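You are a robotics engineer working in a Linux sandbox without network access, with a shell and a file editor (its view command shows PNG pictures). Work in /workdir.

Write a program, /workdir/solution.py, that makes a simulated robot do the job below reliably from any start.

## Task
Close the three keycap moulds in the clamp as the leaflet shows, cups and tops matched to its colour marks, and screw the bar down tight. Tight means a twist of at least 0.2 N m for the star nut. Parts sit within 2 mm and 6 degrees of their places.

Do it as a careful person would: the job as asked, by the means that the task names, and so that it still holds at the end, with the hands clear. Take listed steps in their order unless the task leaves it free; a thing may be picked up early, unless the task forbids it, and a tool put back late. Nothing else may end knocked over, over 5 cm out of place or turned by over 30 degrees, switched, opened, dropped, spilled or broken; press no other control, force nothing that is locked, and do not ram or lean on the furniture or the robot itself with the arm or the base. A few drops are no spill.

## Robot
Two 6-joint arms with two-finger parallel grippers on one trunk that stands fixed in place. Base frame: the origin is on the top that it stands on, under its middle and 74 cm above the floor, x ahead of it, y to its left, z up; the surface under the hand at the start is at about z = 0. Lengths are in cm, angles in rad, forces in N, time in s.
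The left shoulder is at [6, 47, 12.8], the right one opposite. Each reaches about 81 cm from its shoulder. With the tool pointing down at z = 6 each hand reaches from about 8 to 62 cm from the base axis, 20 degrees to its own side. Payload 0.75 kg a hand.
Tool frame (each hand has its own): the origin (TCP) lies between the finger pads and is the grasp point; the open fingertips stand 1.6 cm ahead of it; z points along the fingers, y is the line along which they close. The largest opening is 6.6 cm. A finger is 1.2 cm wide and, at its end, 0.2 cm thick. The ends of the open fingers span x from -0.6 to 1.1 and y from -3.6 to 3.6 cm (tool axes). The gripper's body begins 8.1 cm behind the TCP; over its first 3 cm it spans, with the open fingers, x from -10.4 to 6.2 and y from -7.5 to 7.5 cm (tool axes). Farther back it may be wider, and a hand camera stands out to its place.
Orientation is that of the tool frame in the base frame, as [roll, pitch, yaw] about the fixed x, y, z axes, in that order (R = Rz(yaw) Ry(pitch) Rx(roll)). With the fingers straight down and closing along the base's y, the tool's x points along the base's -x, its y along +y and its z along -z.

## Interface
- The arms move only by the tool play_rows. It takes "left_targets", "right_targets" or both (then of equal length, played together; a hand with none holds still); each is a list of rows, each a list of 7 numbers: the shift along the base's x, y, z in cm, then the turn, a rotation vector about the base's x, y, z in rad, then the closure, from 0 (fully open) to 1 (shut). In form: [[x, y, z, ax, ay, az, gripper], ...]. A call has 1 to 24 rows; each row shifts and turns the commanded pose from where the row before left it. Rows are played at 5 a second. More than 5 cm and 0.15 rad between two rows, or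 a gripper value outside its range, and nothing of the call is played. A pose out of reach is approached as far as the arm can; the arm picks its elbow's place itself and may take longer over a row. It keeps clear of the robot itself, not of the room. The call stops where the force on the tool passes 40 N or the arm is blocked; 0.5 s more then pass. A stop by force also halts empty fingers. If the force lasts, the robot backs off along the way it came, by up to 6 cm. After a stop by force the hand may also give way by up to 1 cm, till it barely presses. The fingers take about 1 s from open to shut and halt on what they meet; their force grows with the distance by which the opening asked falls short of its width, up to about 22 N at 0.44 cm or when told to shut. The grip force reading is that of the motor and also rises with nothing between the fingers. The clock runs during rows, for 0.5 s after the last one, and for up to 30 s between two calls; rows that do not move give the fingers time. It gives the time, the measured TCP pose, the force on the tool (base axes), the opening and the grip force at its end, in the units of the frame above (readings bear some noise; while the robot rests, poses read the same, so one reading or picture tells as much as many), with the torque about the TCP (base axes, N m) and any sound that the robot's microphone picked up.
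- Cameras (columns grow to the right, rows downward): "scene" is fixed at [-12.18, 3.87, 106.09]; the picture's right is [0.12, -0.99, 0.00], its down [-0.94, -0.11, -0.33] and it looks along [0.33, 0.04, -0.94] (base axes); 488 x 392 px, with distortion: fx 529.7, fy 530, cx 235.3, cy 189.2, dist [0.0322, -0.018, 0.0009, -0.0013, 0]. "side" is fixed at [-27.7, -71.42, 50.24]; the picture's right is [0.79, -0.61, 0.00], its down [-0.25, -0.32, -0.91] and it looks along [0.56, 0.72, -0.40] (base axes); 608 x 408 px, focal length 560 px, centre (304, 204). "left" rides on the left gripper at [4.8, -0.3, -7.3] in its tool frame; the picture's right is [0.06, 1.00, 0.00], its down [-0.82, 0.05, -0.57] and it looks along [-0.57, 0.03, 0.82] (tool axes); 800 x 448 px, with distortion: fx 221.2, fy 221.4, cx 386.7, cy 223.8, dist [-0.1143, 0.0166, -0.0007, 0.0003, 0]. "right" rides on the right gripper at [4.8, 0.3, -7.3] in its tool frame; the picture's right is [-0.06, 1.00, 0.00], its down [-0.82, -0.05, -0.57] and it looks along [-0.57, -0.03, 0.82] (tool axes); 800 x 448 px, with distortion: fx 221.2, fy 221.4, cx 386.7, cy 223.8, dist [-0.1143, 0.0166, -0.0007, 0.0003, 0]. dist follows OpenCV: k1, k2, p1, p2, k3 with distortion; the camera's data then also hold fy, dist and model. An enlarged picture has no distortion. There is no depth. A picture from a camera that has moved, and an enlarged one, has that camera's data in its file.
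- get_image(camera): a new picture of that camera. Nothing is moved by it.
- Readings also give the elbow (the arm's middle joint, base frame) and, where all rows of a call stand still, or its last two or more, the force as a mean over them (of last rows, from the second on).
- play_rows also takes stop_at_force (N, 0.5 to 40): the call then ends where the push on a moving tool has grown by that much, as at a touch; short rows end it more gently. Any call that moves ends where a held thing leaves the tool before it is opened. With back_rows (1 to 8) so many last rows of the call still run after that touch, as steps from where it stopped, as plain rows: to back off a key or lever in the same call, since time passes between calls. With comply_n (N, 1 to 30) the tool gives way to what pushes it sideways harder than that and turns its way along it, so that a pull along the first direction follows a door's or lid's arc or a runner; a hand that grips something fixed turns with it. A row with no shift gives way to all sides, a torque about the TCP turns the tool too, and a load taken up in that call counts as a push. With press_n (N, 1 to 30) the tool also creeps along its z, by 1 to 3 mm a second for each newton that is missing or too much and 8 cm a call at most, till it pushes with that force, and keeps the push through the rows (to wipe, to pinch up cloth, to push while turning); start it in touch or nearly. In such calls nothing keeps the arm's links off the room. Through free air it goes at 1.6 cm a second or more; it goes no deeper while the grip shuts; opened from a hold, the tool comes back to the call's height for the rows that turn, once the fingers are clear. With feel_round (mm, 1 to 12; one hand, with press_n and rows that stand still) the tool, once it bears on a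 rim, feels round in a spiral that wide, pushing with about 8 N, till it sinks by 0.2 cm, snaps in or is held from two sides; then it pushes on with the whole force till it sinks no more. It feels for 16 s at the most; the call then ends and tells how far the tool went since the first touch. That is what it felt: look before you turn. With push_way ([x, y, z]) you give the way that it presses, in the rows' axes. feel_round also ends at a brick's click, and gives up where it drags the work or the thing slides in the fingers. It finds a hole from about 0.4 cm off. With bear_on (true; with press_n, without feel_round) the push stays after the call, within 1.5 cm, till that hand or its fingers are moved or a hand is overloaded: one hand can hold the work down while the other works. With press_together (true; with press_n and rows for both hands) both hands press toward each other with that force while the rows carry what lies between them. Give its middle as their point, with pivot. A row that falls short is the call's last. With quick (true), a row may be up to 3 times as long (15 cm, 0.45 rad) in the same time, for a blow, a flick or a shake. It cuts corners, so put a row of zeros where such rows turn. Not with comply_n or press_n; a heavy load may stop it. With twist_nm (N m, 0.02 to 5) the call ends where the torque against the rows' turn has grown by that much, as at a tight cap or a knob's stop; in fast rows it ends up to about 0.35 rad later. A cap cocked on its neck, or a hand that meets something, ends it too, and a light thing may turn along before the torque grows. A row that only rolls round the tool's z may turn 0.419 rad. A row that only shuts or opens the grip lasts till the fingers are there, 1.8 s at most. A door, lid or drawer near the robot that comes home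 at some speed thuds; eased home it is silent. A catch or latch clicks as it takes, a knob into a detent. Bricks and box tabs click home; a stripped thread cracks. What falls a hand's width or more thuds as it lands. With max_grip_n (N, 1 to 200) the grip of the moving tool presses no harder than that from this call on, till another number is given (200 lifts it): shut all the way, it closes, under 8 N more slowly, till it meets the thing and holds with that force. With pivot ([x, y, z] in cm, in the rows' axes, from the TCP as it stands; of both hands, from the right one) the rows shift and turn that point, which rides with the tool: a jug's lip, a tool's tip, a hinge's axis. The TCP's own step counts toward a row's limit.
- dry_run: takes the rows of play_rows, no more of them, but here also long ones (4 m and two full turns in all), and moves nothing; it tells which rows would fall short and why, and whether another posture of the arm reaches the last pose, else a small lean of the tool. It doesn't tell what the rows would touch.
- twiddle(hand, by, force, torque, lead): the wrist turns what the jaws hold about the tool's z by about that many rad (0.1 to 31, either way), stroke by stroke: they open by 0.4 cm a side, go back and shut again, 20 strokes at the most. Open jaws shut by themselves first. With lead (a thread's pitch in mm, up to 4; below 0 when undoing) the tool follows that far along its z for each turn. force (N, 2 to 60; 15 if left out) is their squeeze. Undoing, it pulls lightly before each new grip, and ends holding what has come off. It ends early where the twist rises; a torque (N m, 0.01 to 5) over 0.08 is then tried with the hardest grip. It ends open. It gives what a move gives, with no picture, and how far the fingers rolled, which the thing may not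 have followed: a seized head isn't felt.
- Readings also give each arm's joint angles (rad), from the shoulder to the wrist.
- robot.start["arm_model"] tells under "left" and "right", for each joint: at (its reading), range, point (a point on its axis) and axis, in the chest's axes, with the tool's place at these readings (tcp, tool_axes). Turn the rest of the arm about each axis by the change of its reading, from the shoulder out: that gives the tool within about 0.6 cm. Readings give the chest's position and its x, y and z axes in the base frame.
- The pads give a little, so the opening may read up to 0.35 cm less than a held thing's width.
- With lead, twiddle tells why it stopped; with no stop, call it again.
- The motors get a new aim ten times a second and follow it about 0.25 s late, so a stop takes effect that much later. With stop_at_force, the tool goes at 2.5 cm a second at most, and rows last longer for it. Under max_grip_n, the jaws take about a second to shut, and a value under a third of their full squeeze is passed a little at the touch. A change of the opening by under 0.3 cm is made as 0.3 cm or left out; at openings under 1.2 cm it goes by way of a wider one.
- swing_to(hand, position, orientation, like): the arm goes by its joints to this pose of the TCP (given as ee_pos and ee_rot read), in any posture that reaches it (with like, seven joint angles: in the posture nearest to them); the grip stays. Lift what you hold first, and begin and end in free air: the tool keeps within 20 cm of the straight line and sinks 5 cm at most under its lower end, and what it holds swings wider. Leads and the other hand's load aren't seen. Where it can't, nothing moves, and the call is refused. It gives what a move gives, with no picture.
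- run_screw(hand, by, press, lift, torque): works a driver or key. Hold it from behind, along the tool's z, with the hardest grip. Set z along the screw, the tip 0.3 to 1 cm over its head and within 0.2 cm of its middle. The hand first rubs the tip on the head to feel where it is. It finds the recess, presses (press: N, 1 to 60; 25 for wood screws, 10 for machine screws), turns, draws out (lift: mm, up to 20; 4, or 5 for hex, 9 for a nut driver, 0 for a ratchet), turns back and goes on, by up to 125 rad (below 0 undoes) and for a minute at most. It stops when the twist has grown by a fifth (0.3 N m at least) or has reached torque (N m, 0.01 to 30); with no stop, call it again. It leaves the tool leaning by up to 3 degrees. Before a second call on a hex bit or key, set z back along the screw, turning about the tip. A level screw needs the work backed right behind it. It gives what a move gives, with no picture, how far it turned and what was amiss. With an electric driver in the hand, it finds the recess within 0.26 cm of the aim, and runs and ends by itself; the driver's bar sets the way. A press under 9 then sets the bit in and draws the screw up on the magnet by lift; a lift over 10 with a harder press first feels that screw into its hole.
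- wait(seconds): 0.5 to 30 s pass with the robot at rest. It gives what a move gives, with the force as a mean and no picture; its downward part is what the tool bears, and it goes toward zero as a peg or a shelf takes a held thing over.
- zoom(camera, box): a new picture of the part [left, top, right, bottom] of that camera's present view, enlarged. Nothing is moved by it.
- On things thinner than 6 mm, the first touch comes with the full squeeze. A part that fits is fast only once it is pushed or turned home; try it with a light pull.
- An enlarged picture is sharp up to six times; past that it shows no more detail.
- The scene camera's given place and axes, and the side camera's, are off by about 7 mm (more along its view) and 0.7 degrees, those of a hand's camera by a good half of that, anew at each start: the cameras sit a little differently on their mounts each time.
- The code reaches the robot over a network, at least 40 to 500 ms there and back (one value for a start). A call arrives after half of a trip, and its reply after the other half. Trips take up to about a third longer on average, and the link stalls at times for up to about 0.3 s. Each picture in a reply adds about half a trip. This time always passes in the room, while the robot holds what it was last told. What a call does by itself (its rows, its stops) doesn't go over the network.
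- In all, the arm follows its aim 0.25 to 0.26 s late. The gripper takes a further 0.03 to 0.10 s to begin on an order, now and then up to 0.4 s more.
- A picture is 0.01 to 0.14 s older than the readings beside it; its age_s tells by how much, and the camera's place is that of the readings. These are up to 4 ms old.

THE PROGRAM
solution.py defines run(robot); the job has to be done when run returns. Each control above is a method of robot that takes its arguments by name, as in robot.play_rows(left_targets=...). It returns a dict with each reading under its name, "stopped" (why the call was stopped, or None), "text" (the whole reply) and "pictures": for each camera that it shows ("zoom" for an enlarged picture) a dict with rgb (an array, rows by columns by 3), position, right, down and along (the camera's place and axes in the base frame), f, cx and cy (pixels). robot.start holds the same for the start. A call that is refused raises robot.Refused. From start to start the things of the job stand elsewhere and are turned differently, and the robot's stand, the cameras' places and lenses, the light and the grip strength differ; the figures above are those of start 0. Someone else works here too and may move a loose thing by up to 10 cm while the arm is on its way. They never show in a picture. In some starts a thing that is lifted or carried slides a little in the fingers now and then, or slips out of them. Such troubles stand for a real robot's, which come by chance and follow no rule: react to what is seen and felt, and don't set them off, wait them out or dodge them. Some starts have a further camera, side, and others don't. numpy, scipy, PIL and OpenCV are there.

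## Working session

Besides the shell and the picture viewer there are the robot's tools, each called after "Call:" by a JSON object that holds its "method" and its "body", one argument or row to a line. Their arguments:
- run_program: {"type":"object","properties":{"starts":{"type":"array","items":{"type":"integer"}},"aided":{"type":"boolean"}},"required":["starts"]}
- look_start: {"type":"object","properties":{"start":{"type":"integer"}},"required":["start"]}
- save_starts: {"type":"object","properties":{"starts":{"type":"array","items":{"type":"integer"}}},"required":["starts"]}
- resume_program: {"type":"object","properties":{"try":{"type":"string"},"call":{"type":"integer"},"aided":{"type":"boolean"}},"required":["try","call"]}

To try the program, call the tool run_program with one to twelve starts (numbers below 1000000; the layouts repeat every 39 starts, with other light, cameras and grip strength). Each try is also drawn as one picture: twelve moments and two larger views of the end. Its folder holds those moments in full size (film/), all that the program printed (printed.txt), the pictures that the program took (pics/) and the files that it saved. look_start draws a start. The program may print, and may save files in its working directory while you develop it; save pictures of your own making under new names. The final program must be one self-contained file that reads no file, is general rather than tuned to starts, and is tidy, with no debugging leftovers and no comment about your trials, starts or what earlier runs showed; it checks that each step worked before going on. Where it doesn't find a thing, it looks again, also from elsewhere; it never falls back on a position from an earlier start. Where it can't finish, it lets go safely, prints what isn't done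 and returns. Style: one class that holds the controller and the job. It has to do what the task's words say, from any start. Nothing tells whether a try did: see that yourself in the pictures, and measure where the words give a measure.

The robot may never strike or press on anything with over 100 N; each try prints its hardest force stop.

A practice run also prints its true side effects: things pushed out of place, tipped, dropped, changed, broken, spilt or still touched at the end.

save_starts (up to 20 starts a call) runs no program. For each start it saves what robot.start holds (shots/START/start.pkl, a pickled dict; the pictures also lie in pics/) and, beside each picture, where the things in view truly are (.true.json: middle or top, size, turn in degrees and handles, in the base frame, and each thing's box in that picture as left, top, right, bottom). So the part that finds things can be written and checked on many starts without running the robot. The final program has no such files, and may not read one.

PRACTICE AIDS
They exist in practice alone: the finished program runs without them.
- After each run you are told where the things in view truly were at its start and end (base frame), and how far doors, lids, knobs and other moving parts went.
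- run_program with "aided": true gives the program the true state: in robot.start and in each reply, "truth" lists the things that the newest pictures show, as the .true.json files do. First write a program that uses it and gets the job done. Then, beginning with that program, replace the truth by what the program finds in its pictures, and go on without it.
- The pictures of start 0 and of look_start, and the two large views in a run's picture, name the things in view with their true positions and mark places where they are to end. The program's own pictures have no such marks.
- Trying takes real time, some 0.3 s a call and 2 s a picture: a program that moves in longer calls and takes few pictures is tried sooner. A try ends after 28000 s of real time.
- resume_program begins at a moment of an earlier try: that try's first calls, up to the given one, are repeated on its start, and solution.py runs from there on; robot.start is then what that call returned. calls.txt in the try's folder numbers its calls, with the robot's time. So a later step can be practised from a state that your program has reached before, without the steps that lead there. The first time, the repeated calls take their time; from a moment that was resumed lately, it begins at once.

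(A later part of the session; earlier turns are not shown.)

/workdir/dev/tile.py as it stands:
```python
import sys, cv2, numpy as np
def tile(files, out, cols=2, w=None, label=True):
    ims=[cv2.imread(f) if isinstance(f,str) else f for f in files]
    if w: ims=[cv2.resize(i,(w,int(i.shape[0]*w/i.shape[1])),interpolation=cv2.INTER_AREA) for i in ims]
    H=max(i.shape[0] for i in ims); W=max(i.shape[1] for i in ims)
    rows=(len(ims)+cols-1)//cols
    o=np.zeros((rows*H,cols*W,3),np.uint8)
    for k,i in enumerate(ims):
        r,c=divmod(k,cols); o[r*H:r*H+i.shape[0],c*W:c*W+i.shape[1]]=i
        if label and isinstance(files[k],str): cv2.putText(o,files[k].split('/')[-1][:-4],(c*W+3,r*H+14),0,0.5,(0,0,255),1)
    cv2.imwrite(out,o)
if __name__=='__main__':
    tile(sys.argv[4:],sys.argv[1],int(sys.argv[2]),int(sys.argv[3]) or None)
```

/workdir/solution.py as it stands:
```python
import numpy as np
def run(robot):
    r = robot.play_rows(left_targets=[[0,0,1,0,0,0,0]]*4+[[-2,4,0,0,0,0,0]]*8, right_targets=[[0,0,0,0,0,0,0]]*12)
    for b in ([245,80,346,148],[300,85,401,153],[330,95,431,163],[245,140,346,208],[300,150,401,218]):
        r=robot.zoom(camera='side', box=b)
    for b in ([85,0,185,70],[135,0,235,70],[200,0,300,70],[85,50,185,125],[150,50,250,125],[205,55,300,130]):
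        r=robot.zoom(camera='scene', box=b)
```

View /workdir/dev/t.png

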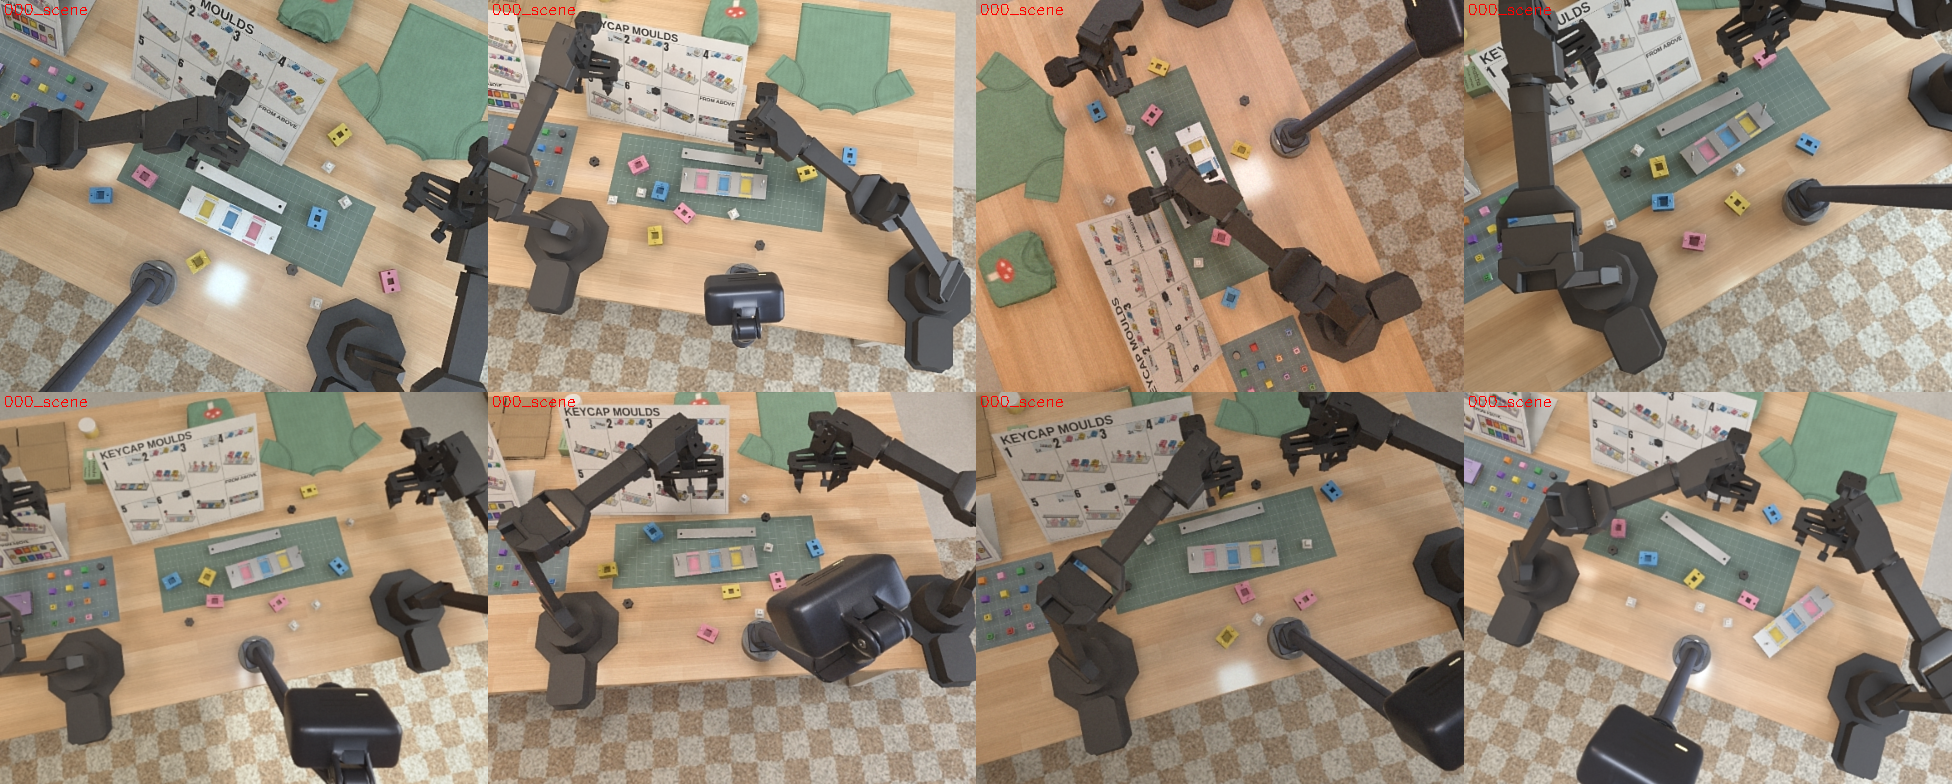

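```bash
cd /workdir; cat > dev/base0.py <<'E'
import numpy as np, pickle, os, sys, time
from scipy.spatial.transform import Rotation as Rot
np.set_printoptions(precision=3, suppress=True, linewidth=200)
def down(yaw):
    return Rot.from_euler('z',yaw,degrees=True).as_matrix()@np.diag([-1.,1,-1])
class B:
    def __init__(s, robot):
        s.r=robot; s.last=robot.start; s.grip={'left':0,'right':0}; s.log=[]
    def pose(s,h):
        return np.array(s.last[h+'_ee_pos']), Rot.from_euler('xyz',s.last[h+'_ee_rot']).as_matrix()
    def rows(s,h,rows,**kw):
        s.last=s.r.play_rows(**{h+'_targets':[list(map(float,r)) for r in rows]},**kw); return s.last
    def rel(s,h,d,w=(0,0,0),step=3.,**kw):
        d=np.array(d,float); w=np.array(w,float)
        n=int(max(1,np.ceil(np.linalg.norm(d)/step),np.ceil(np.linalg.norm(w)/0.12)))
        rows=[[*(d/n),*(w/n),s.grip[h]]]*n
        while rows:
            s.rows(h,rows[:24],**kw); rows=rows[24:]
        return s.last
    def go(s,h,p,R,it=2,**kw):
        for i in range(it):
            p0,R0=s.pose(h)
            s.rel(h,np.array(p)-p0,Rot.from_matrix(R@R0.T).as_rotvec(),**kw)
    def setgrip(s,h,g,**kw):
        s.grip[h]=g; return s.rows(h,[[0,0,0,0,0,0,g]]*2,**kw)
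    def pic(s,cam,box=None,tag=''):
        r=s.r.get_image(camera=cam) if box is None else s.r.zoom(camera=cam,box=[float(b) for b in box])
        p=list(r['pictures'].values())[0]
        s.log.append(dict(tag=tag,cam=cam,box=box,pic=p,state={k:v for k,v in s.last.items() if k not in('pictures','text')}))
        return p
    def around(s,cam,X,half,tag=''):
        p,R=s.pose(cam)
        c0=s.r.start['pictures'][cam]; p0=np.array(s.r.start[cam+'_ee_pos']); R0=Rot.from_euler('xyz',s.r.start[cam+'_ee_rot']).as_matrix()
        A=R@R0.T@np.array([c0['right'],c0['down'],c0['along']]).T; o=p+R@R0.T@(c0['position']-p0)
        q=A.T@(np.array(X)-o); x=q[:2]/q[2]; r2=x@x; x=x*(1+c0['dist'][0]*r2+c0['dist'][1]*r2*r2)
        u,v=c0['f']*x+[c0['cx'],c0['cy']]; hh=half*c0['f']/q[2]
        return s.pic(cam,[max(0,u-hh*800/448),max(0,v-hh),min(800,u+hh*800/448),min(448,v+hh)],tag)
    def save(s,name='log.pkl'):
        pickle.dump(s.log,open(name,'wb'))
E
cat dev/base0.py > solution.py; cat >> solution.py <<'E'
def run(robot):
    print(os.getcwd(), os.path.exists('/workdir/dev/base0.py'), sys.version)
    print(robot.start.get('truth'))
    b=B(robot); h='right'
    def st(t): print(t, b.last['time'], b.last[h+'_ee_pos'], b.last[h+'_ee_rot'], b.last[h+'_wrist_force'], b.last[h+'_joint angles'], b.last['stopped'])
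    st('start')
    for i in range(3): b.rel(h,[0,0,0]); st('zero')
    b.go(h,[23,-17,8],down(0),it=1); st('go')
    print(b.last['text'])
    for i in range(3): b.rel(h,[0,0,0]); st('zero')
    for ax in range(3):
        for sg in (1,-1):
            for i in range(8):
                d=np.zeros(3); d[ax]=0.1*sg
                b.rel(h,d); st(f'step {ax} {sg}')
    for ax in range(3):
        for sg in (1,-1):
            for i in range(6):
                d=np.zeros(3); d[ax]=0.01*sg
                b.rel(h,[0,0,0],d); st(f'turn {ax} {sg}')
    t=time.time()
    r=robot.get_image(camera=h); print(r.keys(), r.get('truth'), time.time()-t)
    b.pic(h,[0,0,800,448])
    b.pic(h,[270,150,400,230])
    b.pic(h,[420,150,550,230])
    b.around(h,[23.4,-16.9,0.8],5)
    b.setgrip(h,1); print(b.last['text'])
    b.pic(h)
    b.pic(h,[320,140,460,230])
    b.save()
E
```

```text
(no output)
```

Call:
{"method": "run_program", "body": {
  "starts": [0],
  "aided": true
}}

```text
start 0: the program ran to its end; ended at 109 s after 99 calls; force stops 0; side effects: none; picture: runs/006_start0/film.png
truly, at the start (base frame, cm): mould clamp middle [22.4, 1.2, 3.5], turned -83.0 degrees; mould cup middle [14.8, 19.9, 1.4], turned 65.0 degrees; mould cup middle [25.2, 21.3, 1.4], turned 45.0 degrees; mould cup middle [30.7, 34.8, 1.4], turned 29.0 degrees; stem core middle [8.3, -0.5, 1.2], turned 116.0 degrees; stem core middle [6.0, 11.1, 1.2], turned 48.0 degrees; stem core middle [13.4, -16.3, 1.2], turned 111.0 degrees; mould top middle [13.9, -25.1, 0.8], turned -84.0 degrees; mould top middle [39.1, -17.4, 0.8], turned -39.0 degrees; mould top middle [23.4, -16.9, 0.8], turned -98.0 degrees; pressure bar middle [32.6, 6.7, 0.5], turned -92.0 degrees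; star nut middle [12.1, 8.0, 0.7], turned 99.0 degrees; star nut middle [43.6, -30.4, 0.7], turned -6.0 degrees; mould leaflet middle [47.8, 19.9, 13.3], turned -94.0 degrees; green t-shirt middle [69.6, -30.0, 0.2], its own corners (two of the hem, then the upper outer ends) [[87.9, -16.5, 0.2], [87.8, -43.4, 0.5], [60.9, -50.9, 0.3], [60.9, -9.1, 0.3]], the middle of its top edge [53.6, -30.0, 0.2], 100% lying open; volume knob middle [34.2, 45.1, 0.8], turned -90.0 degrees
truly, at the end (base frame, cm): mould clamp middle [22.4, 1.2, 3.5], turned -83.0 degrees; mould cup middle [14.8, 19.9, 1.4], turned 65.0 degrees; mould cup middle [25.2, 21.3, 1.4], turned 45.0 degrees; mould cup middle [30.7, 34.8, 1.4], turned 29.0 degrees; stem core middle [8.3, -0.5, 1.2], turned 116.0 degrees; stem core middle [6.0, 11.1, 1.2], turned 48.0 degrees; stem core middle [13.4, -16.3, 1.2], turned 111.0 degrees; mould top middle [13.9, -25.1, 0.8], turned -84.0 degrees; mould top middle [39.1, -17.4, 0.8], turned -39.0 degrees; mould top middle [23.4, -16.9, 0.8], turned -98.0 degrees; pressure bar middle [32.6, 6.7, 0.5], turned -92.0 degrees; star nut middle [12.1, 8.0, 0.7], turned 99.0 degrees; star nut middle [43.6, -30.4, 0.7], turned -6.0 degrees; mould leaflet middle [47.8, 19.9, 13.3], turned -94.0 degrees; volume knob middle [34.2, 45.1, 0.8], turned -90.0 degrees; pad keycap middle [29.4, 45.1, 0.6], turned -88.0 degrees
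, 'centre': [30.7, 34.8, 1.4], 'size': [3.6, 4.8, 2.8], 'yaw': 29.0, 'tilt': 0, 'foot_top_z': [0.0, 2.8]}, {'name': 'stem core', 'centre': [8.3, -0.5, 1.2], 'size': [2.4, 2.4, 2.3], 'yaw': 116.0, 'tilt': 0, 'foot_top_z': [0.0, 2.3]}, {'name': 'stem core', 'centre': [6.0, 11.1, 1.2], 'size': [2.4, 2.4, 2.3], 'yaw': 48.0, 'tilt': 0, 'foot_top_z': [0.0, 2.3]}, {'name': 'stem core', 'centre': [13.4, -16.3, 1.2], 'size': [2.4, 2.4, 2.3], 'yaw': 111.0, 'tilt': 0, 'foot_top_z': [0.0, 2.3]}, {'name': 'mould top', 'centre': [13.9, -25.1, 0.8], 'size': [3.6, 4.8, 1.6], 'yaw': -84.0, 'tilt': 0, 'foot_top_z': [0.0, 1.6]}, {'name': 'mould top', 'centre': [39.1, -17.4, 0.8], 'size': [3.6, 4.8, 1.6], 'yaw': -39.0, 'tilt': 0, 'foot_top_z': [0.0, 1.6]}, {'name': 'mould top', 'centre': [23.4, -16.9, 0.8], 'size': [3.6, 4.8, 1.6], 'yaw': -98.0, 'tilt': 0, 'foot_top_z': [0.0, 1.6]}, {'name': 'pressure bar', 'centre': [32.6, 6.7, 0.5], 'size': [22.6, 3.0, 1.0], 'yaw': -92.0, 'tilt': 0, 'foot_top_z': [0.0, 1.0]}, {'name': 'star nut', 'centre': [12.1, 8.0, 0.7], 'size': [2.8, 2.8, 1.3], 'yaw': 99.0, 'tilt': 0, 'foot_top_z': [0.0, 1.3]}, {'name': 'star nut', 'centre': [43.6, -30.4, 0.7], 'size': [2.8, 2.8, 1.3], 'yaw': -6.0, 'tilt': 0, 'foot_top_z': [0.0, 1.3]}, {'name': 'mould leaflet', 'centre': [47.8, 19.9, 13.3], 'size': [42.0, 19.3, 26.5], 'yaw': -94.0, 'tilt': 0, 'foot_top_z': [0.0, 26.5]}, {'name': 'volume knob', 'centre': [34.2, 45.1, 0.8], 'size': [1.9, 1.9, 1.6], 'yaw': -90.0, 'tilt': 0, 'foot_top_z': [0.0, 1.6]}, {'name': 'pad keycap', 'centre': [29.4, 45.1, 0.6], 'size': [1.8, 1.8, 1.2], 'yaw': -88.0, 'tilt': 0, 'foot_top_z': [0.0, 1.2]}] 1.3057096004486084
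time: 107.6
left_ee_pos: [34.21, 8.0, 21.58]
left_ee_rot: [3.124, -0.016, 3.133]
left_wrist_force: [0.7, -1.4, 1.9]
left_mean force: [1.18, -2.03, 1.06]
left_ft_torque: [0.08, -0.01, 0.02]
left_finger_gap: 6.59
left_finger_force: 0.1
left_joint angles: [0.944, 0.475, 0.0, 0.935, 0.003, 1.756, 0.935]
left_elbow: [17.2, 31.6, 36.79]
right_ee_pos: [23.02, -17.26, 7.93]
right_ee_rot: [-3.129, 0.009, 3.136]
right_wrist_force: [3.0, 3.0, -1.8]
right_mean force: [2.71, 3.47, -0.97]
right_ft_torque: [0.04, 0.05, 0.06]
right_finger_gap: 0.0
right_finger_force: 17.4
right_joint angles: [1.058, 0.072, 0.0, 2.0, -0.014, 1.077, 1.068]
right_elbow: [9.99, -40.0, 42.29]
right joints allow a turn about the tool's z of: [1.92, -4.014]
chest position: [0.0, -0.0, 12.8]
chest axes: [[1.0, 0.0, 0.0], [0.0, 1.0, 0.0], [0.0, 0.0, 1.0]]
```

```bash
cd /workdir; ls runs/006_start0 runs/006_start0/pics; cut -c1-170 runs/006_start0/printed.txt | sed -n '1p;3,7p;28,118p' | sed 's/, /,/g'; python3 dev/tile.py dev/t.png 2 0 runs/006_start0/pics/09[2-6]*.png runs/006_start0/pics/099*.png
```

```text
runs/006_start0:
calls.txt
film
film.png
log.pkl
pics
printed.txt
solution.py

runs/006_start0/pics:
000_left.json
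000_left.png
000_right.json
000_right.png
000_scene.json
000_scene.png
000_side.json
000_side.png
110_right.json
110_right.png
111_zoom.json
111_zoom.png
112_zoom.json
112_zoom.png
113_zoom.json
113_zoom.png
114_zoom.json
114_zoom.png
117_right.json
117_right.png
118_zoom.json
118_zoom.png
/workdir/runs/006_start0 True 3.13.15 (main,Aug  5 2026,12:25:43) [GCC 15.3.0]
start 0.0 [37.78,-25.72,21.76] [-3.129,-0.017,-3.136] [-0.4,-0.1,0.9] [0.59,0.093,0.0,1.492,0.0,1.58,0.585] None
zero 0.9 [37.78,-25.72,21.76] [-3.129,-0.017,-3.136] [-1.2,-0.2,-0.8] [0.59,0.093,0.0,1.492,0.0,1.58,0.585] None
zero 2.0 [37.78,-25.72,21.76] [-3.129,-0.017,-3.136] [-0.6,0.2,-1.1] [0.59,0.093,0.0,1.492,0.0,1.58,0.585] None
zero 3.1 [37.78,-25.72,21.76] [-3.129,-0.017,-3.136] [-0.9,-0.2,-0.3] [0.59,0.093,0.0,1.492,0.0,1.58,0.585] None
go 5.6 [23.07,-17.01,8.71] [3.133,0.012,-3.14] [0.7,0.6,2.0] [1.056,0.054,0.0,1.991,-0.005,1.08,1.056] None
zero 6.7 [23.09,-16.99,8.66] [3.131,0.012,3.142] [0.6,1.1,3.1] [1.056,0.056,0.0,1.993,-0.005,1.079,1.058] None
zero 7.8 [23.09,-16.99,8.66] [3.131,0.012,3.142] [0.8,0.1,2.3] [1.056,0.056,0.0,1.993,-0.005,1.079,1.058] None
zero 8.9 [23.09,-16.99,8.66] [3.131,0.012,3.142] [0.7,1.3,1.9] [1.056,0.056,0.0,1.993,-0.005,1.079,1.058] None
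step 0 1 10.0 [23.11,-16.99,8.62] [3.133,0.012,-3.14] [0.0,-0.4,2.4] [1.056,0.058,0.0,1.993,-0.005,1.079,1.058] None
step 0 1 11.1 [23.11,-16.99,8.6] [3.133,0.012,-3.14] [-0.1,0.2,2.0] [1.056,0.058,0.0,1.993,-0.005,1.079,1.058] None
step 0 1 12.2 [23.12,-17.0,8.53] [3.135,0.01,3.142] [-0.2,-0.5,1.8] [1.056,0.059,0.0,1.993,-0.005,1.077,1.056] None
step 0 1 13.3 [23.13,-16.98,8.52] [3.133,0.01,3.142] [-1.4,0.3,2.5] [1.056,0.059,0.0,1.993,-0.005,1.077,1.056] None
step 0 1 14.4 [23.24,-17.06,8.41] [3.135,0.011,3.14] [-1.4,-0.1,1.4] [1.052,0.063,0.0,1.993,-0.005,1.075,1.054] None
step 0 1 15.6 [23.24,-17.06,8.41] [3.135,0.011,3.14] [-1.4,-0.6,2.1] [1.052,0.063,0.0,1.993,-0.005,1.075,1.054] None
step 0 1 16.6 [23.33,-17.11,8.4] [3.136,0.01,-3.141] [-1.3,-0.4,1.4] [1.049,0.063,0.0,1.993,-0.005,1.075,1.051] None
step 0 1 17.7 [23.44,-17.18,8.3] [3.138,0.009,-3.141] [-2.0,-3.0,-0.5] [1.045,0.065,0.0,1.993,-0.005,1.075,1.047] None
step 0 -1 18.9 [23.44,-17.18,8.3] [3.138,0.009,-3.141] [-0.5,-0.6,1.0] [1.045,0.066,0.0,1.993,-0.005,1.075,1.047] None
step 0 -1 20.1 [23.44,-17.18,8.3] [3.138,0.009,-3.141] [-0.3,-1.1,1.3] [1.045,0.066,0.0,1.993,-0.005,1.075,1.047] None
step 0 -1 21.1 [23.44,-17.17,8.3] [3.138,0.009,-3.141] [0.4,0.4,1.3] [1.045,0.066,0.0,1.993,-0.005,1.075,1.047] None
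step 0 -1 22.2 [23.44,-17.17,8.3] [3.138,0.009,-3.141] [1.1,0.4,0.8] [1.045,0.066,0.0,1.993,-0.005,1.075,1.047] None
step 0 -1 23.4 [23.43,-17.17,8.3] [3.138,0.009,-3.141] [2.0,1.6,0.5] [1.045,0.066,0.0,1.993,-0.005,1.075,1.047] None
step 0 -1 24.6 [23.37,-17.17,8.27] [3.138,0.009,-3.141] [2.0,2.6,1.4] [1.047,0.066,0.0,1.995,-0.005,1.075,1.049] None
step 0 -1 25.7 [23.29,-17.18,8.25] [3.14,0.009,3.14] [2.8,2.7,0.6] [1.049,0.066,0.0,1.995,-0.005,1.077,1.052] None
step 0 -1 26.9 [23.14,-17.17,8.22] [-3.142,0.007,3.14] [3.3,2.7,-0.7] [1.052,0.065,0.0,1.997,-0.007,1.077,1.056] None
step 1 1 27.9 [23.06,-17.11,8.23] [-3.142,0.007,3.14] [1.6,2.2,-0.1] [1.056,0.065,0.0,1.997,-0.007,1.077,1.059] None
step 1 1 29.1 [23.05,-17.1,8.23] [-3.142,0.007,3.14] [1.3,1.1,0.9] [1.056,0.065,0.0,1.997,-0.007,1.077,1.059] None
step 1 1 30.1 [23.05,-17.1,8.23] [-3.142,0.007,3.14] [0.1,-2.3,0.6] [1.056,0.066,0.0,1.997,-0.007,1.077,1.059] None
step 1 1 31.2 [23.01,-17.07,8.2] [-3.142,0.007,3.14] [-1.4,-3.5,-0.4] [1.058,0.066,0.0,1.997,-0.007,1.077,1.061] None
step 1 1 32.3 [22.92,-17.03,8.23] [-3.138,0.005,-3.142] [-2.6,-5.0,-0.7] [1.061,0.066,0.0,1.995,-0.007,1.08,1.063] None
step 1 1 33.4 [22.91,-16.95,8.22] [-3.138,0.005,-3.142] [-2.3,-6.3,-0.4] [1.061,0.07,0.0,1.991,-0.007,1.082,1.065] None
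step 1 1 34.6 [22.84,-16.83,8.13] [-3.136,0.003,-3.142] [-1.7,-4.4,-1.3] [1.065,0.075,0.0,1.988,-0.007,1.082,1.068] None
step 1 1 35.7 [22.84,-16.82,8.13] [-3.136,0.003,-3.142] [-2.4,-5.3,0.4] [1.065,0.075,0.0,1.988,-0.007,1.082,1.068] None
step 1 -1 36.8 [22.84,-16.82,8.13] [-3.136,0.003,-3.142] [-2.0,-5.0,-0.1] [1.065,0.075,0.0,1.988,-0.007,1.082,1.068] None
step 1 -1 38.0 [22.85,-16.81,8.13] [-3.136,0.005,-3.142] [-0.7,-1.9,-0.9] [1.065,0.075,0.0,1.988,-0.007,1.08,1.068] None
step 1 -1 39.1 [22.86,-16.79,8.13] [-3.138,0.005,-3.142] [0.0,0.9,0.4] [1.065,0.075,0.0,1.988,-0.007,1.08,1.068] None
step 1 -1 40.3 [22.87,-16.78,8.13] [-3.138,0.005,-3.142] [0.9,1.6,0.5] [1.065,0.075,0.0,1.988,-0.007,1.079,1.068] None
step 1 -1 41.4 [22.87,-16.8,8.13] [-3.138,0.005,-3.142] [1.7,3.2,0.0] [1.065,0.075,0.0,1.988,-0.007,1.079,1.068] None
step 1 -1 42.5 [22.85,-16.83,8.09] [-3.138,0.005,-3.142] [2.0,3.9,0.8] [1.065,0.075,0.0,1.99,-0.007,1.079,1.068] None
step 1 -1 43.6 [22.83,-16.85,8.01] [-3.136,0.005,-3.142] [1.7,3.9,-0.3] [1.065,0.075,0.0,1.993,-0.007,1.077,1.068] None
step 1 -1 44.7 [22.75,-17.02,7.91] [-3.133,0.003,3.141] [1.8,6.0,-0.2] [1.065,0.075,0.0,1.998,-0.007,1.075,1.068] None
step 2 1 45.8 [22.73,-17.01,7.94] [-3.135,0.003,3.141] [1.9,4.6,-2.0] [1.065,0.072,0.0,1.998,-0.007,1.075,1.068] None
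step 2 1 46.9 [22.73,-17.11,8.03] [-3.133,0.002,3.141] [1.5,4.0,-2.2] [1.065,0.07,0.0,1.998,-0.007,1.08,1.066] None
step 2 1 48.0 [22.7,-17.12,8.11] [-3.131,0.002,3.141] [1.0,4.3,-1.6] [1.065,0.068,0.0,1.998,-0.007,1.084,1.066] None
step 2 1 49.1 [22.67,-17.17,8.12] [-3.129,0.0,3.142] [-0.9,1.1,-1.9] [1.065,0.068,0.0,1.998,-0.007,1.087,1.066] None
step 2 1 50.2 [22.66,-17.32,8.18] [-3.124,-0.002,-3.142] [-0.1,1.4,-3.6] [1.063,0.066,0.0,1.998,-0.007,1.094,1.066] None
step 2 1 51.4 [22.65,-17.35,8.25] [-3.126,-0.002,-3.142] [-1.0,1.5,-3.1] [1.063,0.065,0.0,1.998,-0.007,1.096,1.066] None
step 2 1 52.5 [22.63,-17.4,8.25] [-3.122,-0.003,3.141] [-0.6,0.6,-2.8] [1.063,0.065,0.0,1.998,-0.007,1.098,1.066] None
step 2 1 53.6 [22.58,-17.44,8.37] [-3.122,-0.003,3.141] [-0.1,-0.2,-3.6] [1.063,0.061,0.0,1.998,-0.007,1.101,1.066] None
step 2 -1 54.7 [22.59,-17.43,8.37] [-3.122,-0.003,3.141] [-0.8,-0.3,-1.9] [1.063,0.061,0.0,1.998,-0.007,1.101,1.066] None
step 2 -1 55.8 [22.59,-17.43,8.37] [-3.122,-0.003,3.141] [0.0,-0.2,-1.4] [1.063,0.061,0.0,1.998,-0.007,1.101,1.066] None
step 2 -1 56.8 [22.68,-17.31,8.33] [-3.129,0.0,3.141] [-0.2,1.6,-1.4] [1.063,0.061,0.0,1.998,-0.007,1.094,1.066] None
step 2 -1 57.9 [22.7,-17.24,8.34] [-3.133,0.002,-3.141] [0.6,2.3,-1.3] [1.063,0.061,0.0,1.998,-0.007,1.091,1.066] None
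step 2 -1 59.0 [22.74,-17.17,8.33] [-3.135,0.004,-3.141] [0.4,1.8,0.3] [1.063,0.061,0.0,1.998,-0.007,1.087,1.066] None
step 2 -1 60.1 [22.78,-17.11,8.34] [-3.138,0.005,3.142] [0.5,2.3,-1.1] [1.063,0.061,0.0,1.998,-0.007,1.084,1.066] None
step 2 -1 61.2 [22.8,-17.06,8.34] [3.142,0.007,-3.141] [-0.4,1.5,1.8] [1.063,0.061,0.0,1.998,-0.007,1.08,1.066] None
step 2 -1 62.3 [22.8,-17.06,8.34] [3.142,0.007,-3.141] [0.4,1.6,0.4] [1.063,0.061,0.0,1.998,-0.007,1.08,1.066] None
turn 0 1 63.3 [22.88,-16.97,8.3] [3.137,0.009,-3.14] [0.6,3.0,0.5] [1.061,0.061,0.0,2.0,-0.005,1.072,1.061] None
turn 0 1 64.5 [22.79,-17.03,8.07] [3.129,0.004,-3.14] [0.9,5.0,0.6] [1.058,0.061,0.0,2.009,0.003,1.061,1.054] None
turn 0 1 65.6 [22.81,-17.0,7.95] [3.124,0.007,-3.14] [2.7,5.5,-0.5] [1.058,0.061,0.0,2.014,0.003,1.051,1.052] None
turn 0 1 66.7 [22.75,-17.01,7.93] [3.11,0.007,-3.14] [2.5,5.8,-0.6] [1.056,0.052,0.0,2.025,0.01,1.035,1.047] None
turn 0 1 68.1 [22.86,-17.08,7.92] [3.103,0.004,-3.14] [3.0,4.4,-0.3] [1.049,0.049,0.0,2.03,0.019,1.028,1.035] None
turn 0 1 69.2 [22.85,-17.09,7.91] [3.096,0.009,-3.14] [2.9,5.6,-1.7] [1.049,0.044,0.0,2.037,0.019,1.018,1.035] None
turn 0 -1 70.3 [22.79,-17.16,7.9] [3.098,0.005,-3.138] [0.9,3.5,-0.8] [1.049,0.044,0.0,2.037,0.021,1.021,1.033] None
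turn 0 -1 71.4 [22.64,-17.39,7.89] [3.11,-0.002,-3.138] [-1.9,-2.3,-1.7] [1.049,0.044,0.0,2.039,0.021,1.035,1.033] None
turn 0 -1 72.6 [22.79,-17.46,8.12] [3.119,0.002,3.14] [-2.8,-3.8,-1.2] [1.049,0.044,0.0,2.03,0.012,1.047,1.042] None
turn 0 -1 73.7 [22.89,-17.57,8.08] [3.123,0.007,3.14] [-1.2,-3.5,-0.8] [1.049,0.044,0.0,2.03,0.003,1.049,1.047] None
turn 0 -1 74.8 [22.88,-17.62,8.11] [3.14,0.003,3.138] [-2.4,-5.4,0.7] [1.051,0.051,0.0,2.019,-0.002,1.066,1.054] None
turn 0 -1 75.9 [22.96,-17.56,8.09] [-3.138,0.007,3.136] [-2.1,-4.6,-0.8] [1.052,0.056,0.0,2.014,-0.009,1.07,1.061] None
turn 1 1 77.0 [22.82,-17.45,8.08] [-3.136,0.0,3.133] [-2.2,-4.0,-0.1] [1.054,0.061,0.0,2.009,-0.002,1.079,1.063] None
turn 1 1 78.0 [22.67,-17.45,8.08] [-3.136,-0.012,-3.14] [-3.4,-4.2,-1.0] [1.052,0.061,0.0,2.007,0.009,1.084,1.047] None
turn 1 1 79.1 [22.72,-17.43,8.12] [-3.137,-0.023,-3.14] [-3.3,-4.0,-0.3] [1.047,0.066,0.0,2.0,0.019,1.091,1.035] None
turn 1 1 80.2 [22.67,-17.43,8.15] [-3.135,-0.031,-3.14] [-2.9,-4.3,-1.7] [1.044,0.068,0.0,1.997,0.028,1.1,1.028] None
turn 1 1 81.4 [22.59,-17.41,8.15] [-3.134,-0.042,-3.14] [-3.1,-3.6,-0.3] [1.04,0.072,0.0,1.993,0.038,1.107,1.019] None
turn 1 1 82.5 [22.63,-17.37,8.15] [-3.134,-0.052,-3.138] [-3.4,-5.1,-0.9] [1.035,0.077,0.0,1.986,0.047,1.114,1.009] None
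turn 1 -1 83.6 [22.71,-17.31,8.16] [-3.136,-0.051,-3.14] [-2.0,-3.3,0.4] [1.035,0.077,0.0,1.986,0.047,1.11,1.011] None
turn 1 -1 84.8 [22.98,-17.27,8.15] [-3.138,-0.037,3.14] [0.5,-0.5,0.3] [1.035,0.077,0.0,1.986,0.035,1.101,1.019] None
turn 1 -1 85.8 [23.08,-17.23,8.14] [-3.14,-0.03,3.136] [3.5,3.4,0.3] [1.035,0.077,0.0,1.986,0.03,1.098,1.025] None
turn 1 -1 86.9 [23.12,-17.19,8.13] [-3.135,-0.017,3.137] [2.3,2.3,0.6] [1.042,0.077,0.0,1.986,0.014,1.094,1.04] None
turn 1 -1 88.0 [23.12,-17.24,7.96] [-3.135,-0.009,3.136] [2.4,3.8,-1.1] [1.047,0.075,0.0,1.995,0.005,1.082,1.049] None
turn 1 -1 89.1 [23.08,-17.17,7.97] [-3.135,0.002,3.141] [3.8,4.9,-0.3] [1.054,0.073,0.0,1.997,-0.005,1.077,1.054] None
turn 2 1 90.2 [23.06,-17.16,7.97] [-3.133,0.003,-3.138] [3.2,4.4,-1.5] [1.056,0.073,0.0,1.997,-0.009,1.077,1.056] None
turn 2 1 91.3 [23.1,-17.18,7.97] [-3.133,0.005,-3.131] [2.1,4.7,-0.8] [1.056,0.073,0.0,1.997,-0.01,1.077,1.049] None
turn 2 1 92.4 [23.02,-17.23,7.97] [-3.129,0.003,-3.121] [0.8,1.0,-1.1] [1.056,0.073,0.0,1.997,-0.009,1.08,1.038] None
turn 2 1 93.5 [23.04,-17.14,7.95] [-3.134,0.005,-3.108] [3.3,5.3,0.0] [1.056,0.072,0.0,1.998,-0.009,1.073,1.026] None
turn 2 1 94.6 [23.0,-17.22,7.95] [-3.133,0.001,-3.095] [1.3,2.4,-0.6] [1.056,0.072,0.0,1.998,-0.007,1.077,1.012] None
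turn 2 1 95.7 [23.03,-17.24,7.95] [-3.131,0.003,-3.095] [2.1,2.6,-0.8] [1.056,0.072,0.0,1.998,-0.009,1.079,1.012] None
turn 2 -1 96.8 [23.07,-17.25,7.94] [-3.131,0.006,-3.093] [1.6,2.3,-1.7] [1.056,0.072,0.0,1.998,-0.01,1.079,1.012] None
turn 2 -1 98.0 [23.03,-17.2,7.94] [-3.135,0.004,-3.101] [2.7,3.9,-0.8] [1.056,0.072,0.0,1.998,-0.007,1.077,1.019] None
turn 2 -1 99.0 [23.08,-17.26,7.94] [-3.131,0.007,-3.114] [3.6,4.6,-0.7] [1.056,0.072,0.0,1.998,-0.012,1.077,1.033] None
turn 2 -1 100.1 [23.02,-17.3,7.94] [-3.13,0.003,-3.117] [2.8,3.4,-1.6] [1.056,0.072,0.0,1.998,-0.01,1.08,1.035] None
turn 2 -1 101.2 [23.06,-17.22,7.94] [-3.134,0.007,-3.129] [3.5,4.9,-1.0] [1.056,0.072,0.0,2.0,-0.01,1.073,1.047] None
turn 2 -1 102.4 [23.01,-17.26,7.93] [-3.133,0.004,-3.133] [1.9,2.8,-0.4] [1.056,0.072,0.0,2.0,-0.009,1.077,1.051] None
dict_keys(['stopped','text','taken','truth','pictures']) [{'name': 'mould clamp','centre': [22.4,1.2,3.5],'size': [23.0,7.0,7.0],'yaw': -83.0,'tilt': 0,'foot
time: 107.6
left_ee_pos: [34.21,8.0,21.58]
left_ee_rot: [3.124,-0.016,3.133][ WARN:0@0.011] global loadsave.cpp:275 findDecoder imread_('runs/006_start0/pics/09[2-6]*.png'): can't open/read file: check file path/integrity
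[ WARN:0@0.011] global loadsave.cpp:275 findDecoder imread_('runs/006_start0/pics/099*.png'): can't open/read file: check file path/integrity
Traceback (most recent call last):
  File "/workdir/dev/tile.py", line 13, in <module>
    tile(sys.argv[4:],sys.argv[1],int(sys.argv[2]),int(sys.argv[3]) or None)
    ~~~~^^^^^^^^^^^^^^^^^^^^^^^^^^^^^^^^^^^^^^^^^^^^^^^^^^^^^^^^^^^^^^^^^^^^
  File "/workdir/dev/tile.py", line 5, in tile
    H=max(i.shape[0] for i in ims); W=max(i.shape[1] for i in ims)
  File "/workdir/dev/tile.py", line 5, in <genexpr>
    H=max(i.shape[0] for i in ims); W=max(i.shape[1] for i in ims)
          ^^^^^^^
AttributeError: 'NoneType' object has no attribute 'shape'
```

View /workdir/dev/t.png

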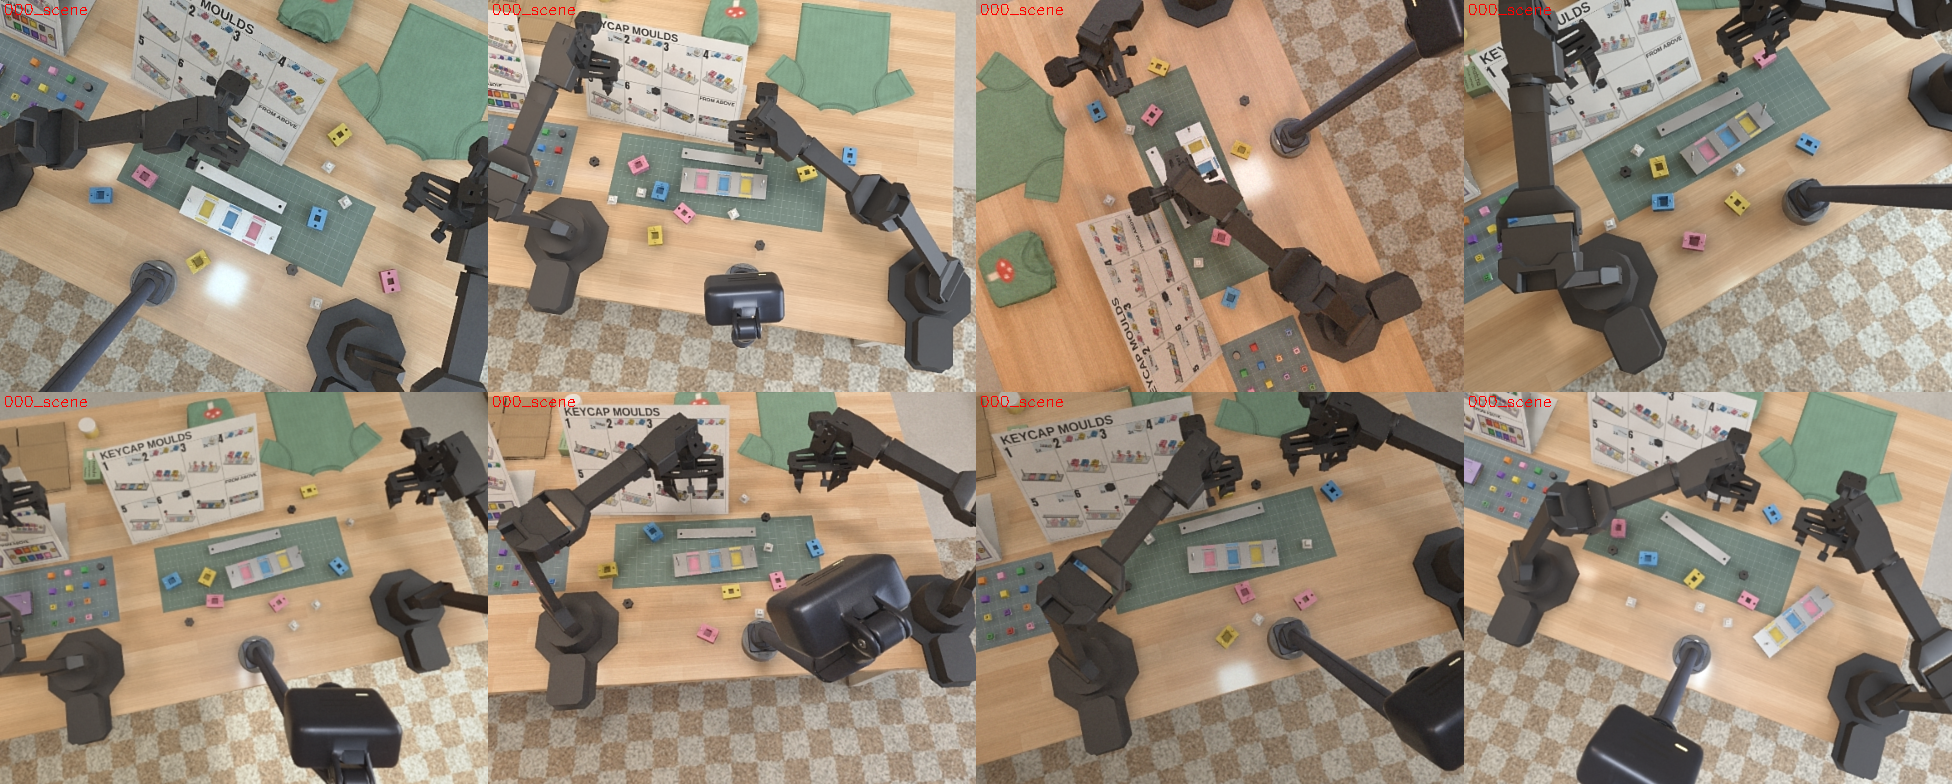

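```bash
cd /workdir; python3 dev/tile.py dev/t.png 2 0 runs/006_start0/pics/11[0-48]*.png; cat runs/006_start0/pics/11[1-4]*.json
```

```text
{"position": [18.26, -16.92, 15.18], "right": [0.0528, 0.9985, -0.009], "down": [0.8152, -0.0379, 0.578], "along": [0.5768, -0.0379, -0.816], "f": 184.0, "cx": 391.6, "cy": 222.9, "age_s": 0.118}{"position": [18.26, -16.92, 15.18], "right": [0.0528, 0.9985, -0.009], "down": [0.8152, -0.0379, 0.578], "along": [0.5768, -0.0379, -0.816], "f": 1183.6, "cx": 691.3, "cy": 413.2, "age_s": 0.137}{"position": [18.26, -16.93, 15.18], "right": [0.0528, 0.9985, -0.009], "down": [0.8152, -0.0379, 0.578], "along": [0.5768, -0.0379, -0.816], "f": 1144.2, "cx": -144.3, "cy": 412.9, "age_s": 0.122}{"position": [18.26, -16.93, 15.18], "right": [0.0528, 0.9985, -0.009], "down": [0.8152, -0.0379, 0.578], "along": [0.5768, -0.0379, -0.816], "f": 599.6, "cx": 378.8, "cy": 408.9, "age_s": 0.138}
```

View /workdir/dev/t.png

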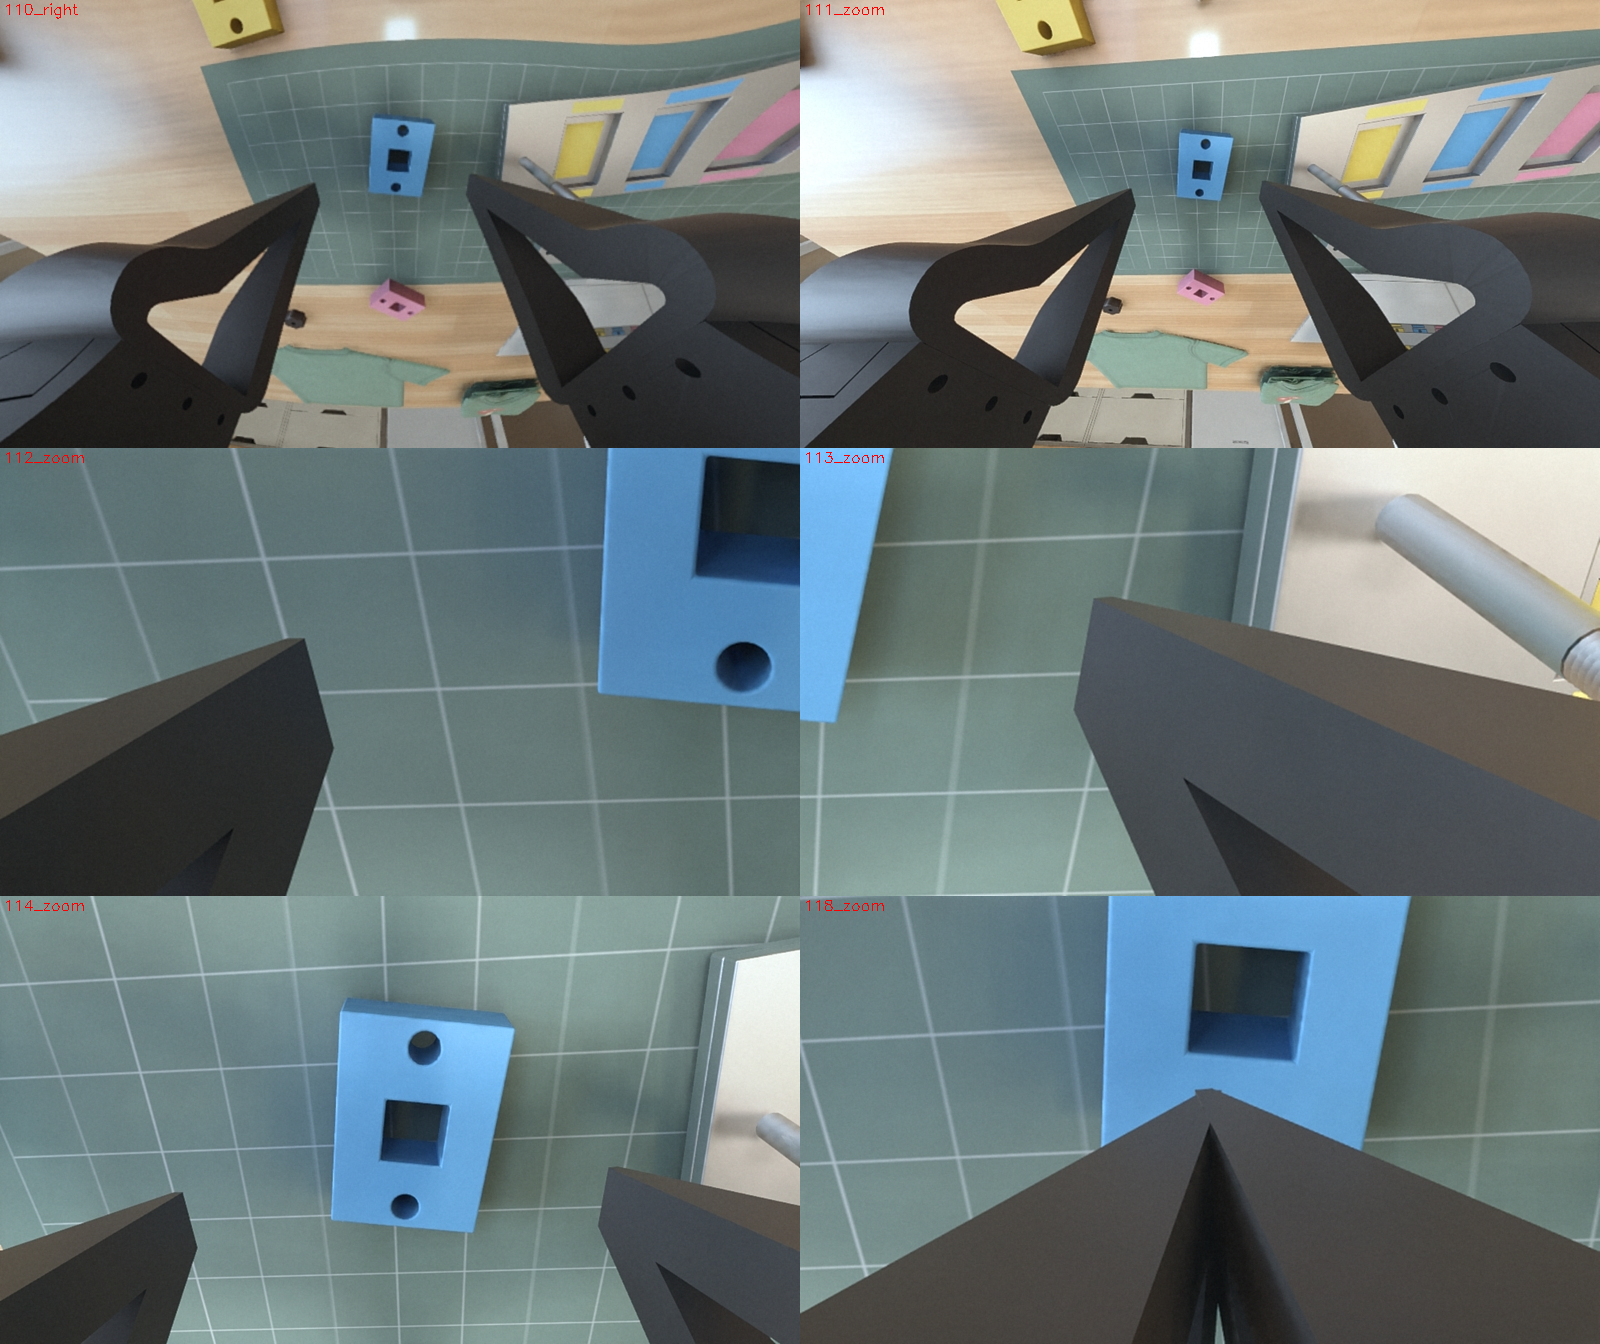

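```bash
cd /workdir; cat dev/base0.py > solution.py; cat >> solution.py <<'E'
def run(robot):
    b=B(robot)
    b.rel('left',[0,0,4]); b.go('left',[20,35,22],down(0),it=1)
    h='right'
    sc=robot.start['pictures']['side']
    def side_box(X,half):
        q=np.array([sc['right'],sc['down'],sc['along']])@(np.array(X)-sc['position'])
        u,v=sc['f']*q[:2]/q[2]+[sc['cx'],sc['cy']]; hh=half*sc['f']/q[2]
        return [u-hh*608/408,v-hh,u+hh*608/408,v+hh]
    P=np.array([22,-20,16.])
    d=P+[0,0,4]-sc['position']; d/=np.linalg.norm(d)
    # tool x along the view
    z=np.array([0,0,-1.]); z=z-d*(z@d); z/=np.linalg.norm(z)
    x=-d; R=np.array([x,np.cross(z,x),z]).T
    b.go(h,P,R)
    b.pic('side',side_box(P-z*8,14),'fx'); b.pic('side',side_box(P-z*3,6),'fx')
    b.setgrip(h,0.5); b.pic('side',side_box(P-z*3,6),'fx'); b.setgrip(h,0)
    R2=R@Rot.from_euler('z',90,degrees=True).as_matrix()
    b.go(h,P,R2)
    b.pic('side',side_box(P-z*8,14),'fy'); b.pic('side',side_box(P-z*3,6),'fy')
    b.go(h,[20,-17,12],down(0),it=1)
    def views(h,X,tag,z,half,yaws,off=2.0):
        for y in yaws:
            R=down(y)
            b.go(h,np.array([X[0],X[1],z])+R[:,0]*off,R,it=1)
            b.around(h,X,half,tag)
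    views(h,[23.4,-16.9,.8],'top',5,3.3,[-50,40])
    views(h,[13.4,-16.3,1.2],'core',5,2.4,[70,20,-30])
    views(h,[13.4,-16.3,1.2],'core',2.5,2.4,[-20],off=7)
    b.rel(h,[0,0,6])
    views(h,[43.6,-30.4,.7],'nut',5,2.4,[40,0,-40])
    b.rel(h,[0,0,8])
    b.go(h,[22,1,12],down(0),it=1); b.pic(h,[0,0,800,448],'clamp'); b.around(h,[22.4,1.2,1],8,'clamp')
    b.go(h,[21,-5,10],down(30),it=1); b.around(h,[21.7,-4.8,1],4,'clamp'); b.around(h,[21.2,-9,4],4,'clamp');  b.around(h,[22.4,1.2,1],9,'clamp')
    b.go(h,[31,-3,10],down(0),it=1); b.around(h,[32.3,-3.5,1],3,'bar'); b.around(h,[32.6,6.7,1],8,'bar')
    b.go(h,[28,-3,10],down(60),it=1); b.around(h,[32.3,-3.5,1],3,'bar'); b.around(h,[32.6,4,1],10,'bar')
    b.go(h,[25,-30,20],down(0),it=1)
    h='left'
    b.go(h,[15,22,12],down(0),it=1)
    views(h,[14.8,19.9,1.4],'cup',6,3.6,[20,-25,-70])
    views(h,[25.2,21.3,1.4],'cup',6,3.6,[-45,0],off=0)
    b.save()
E
```

```text
(no output)
```

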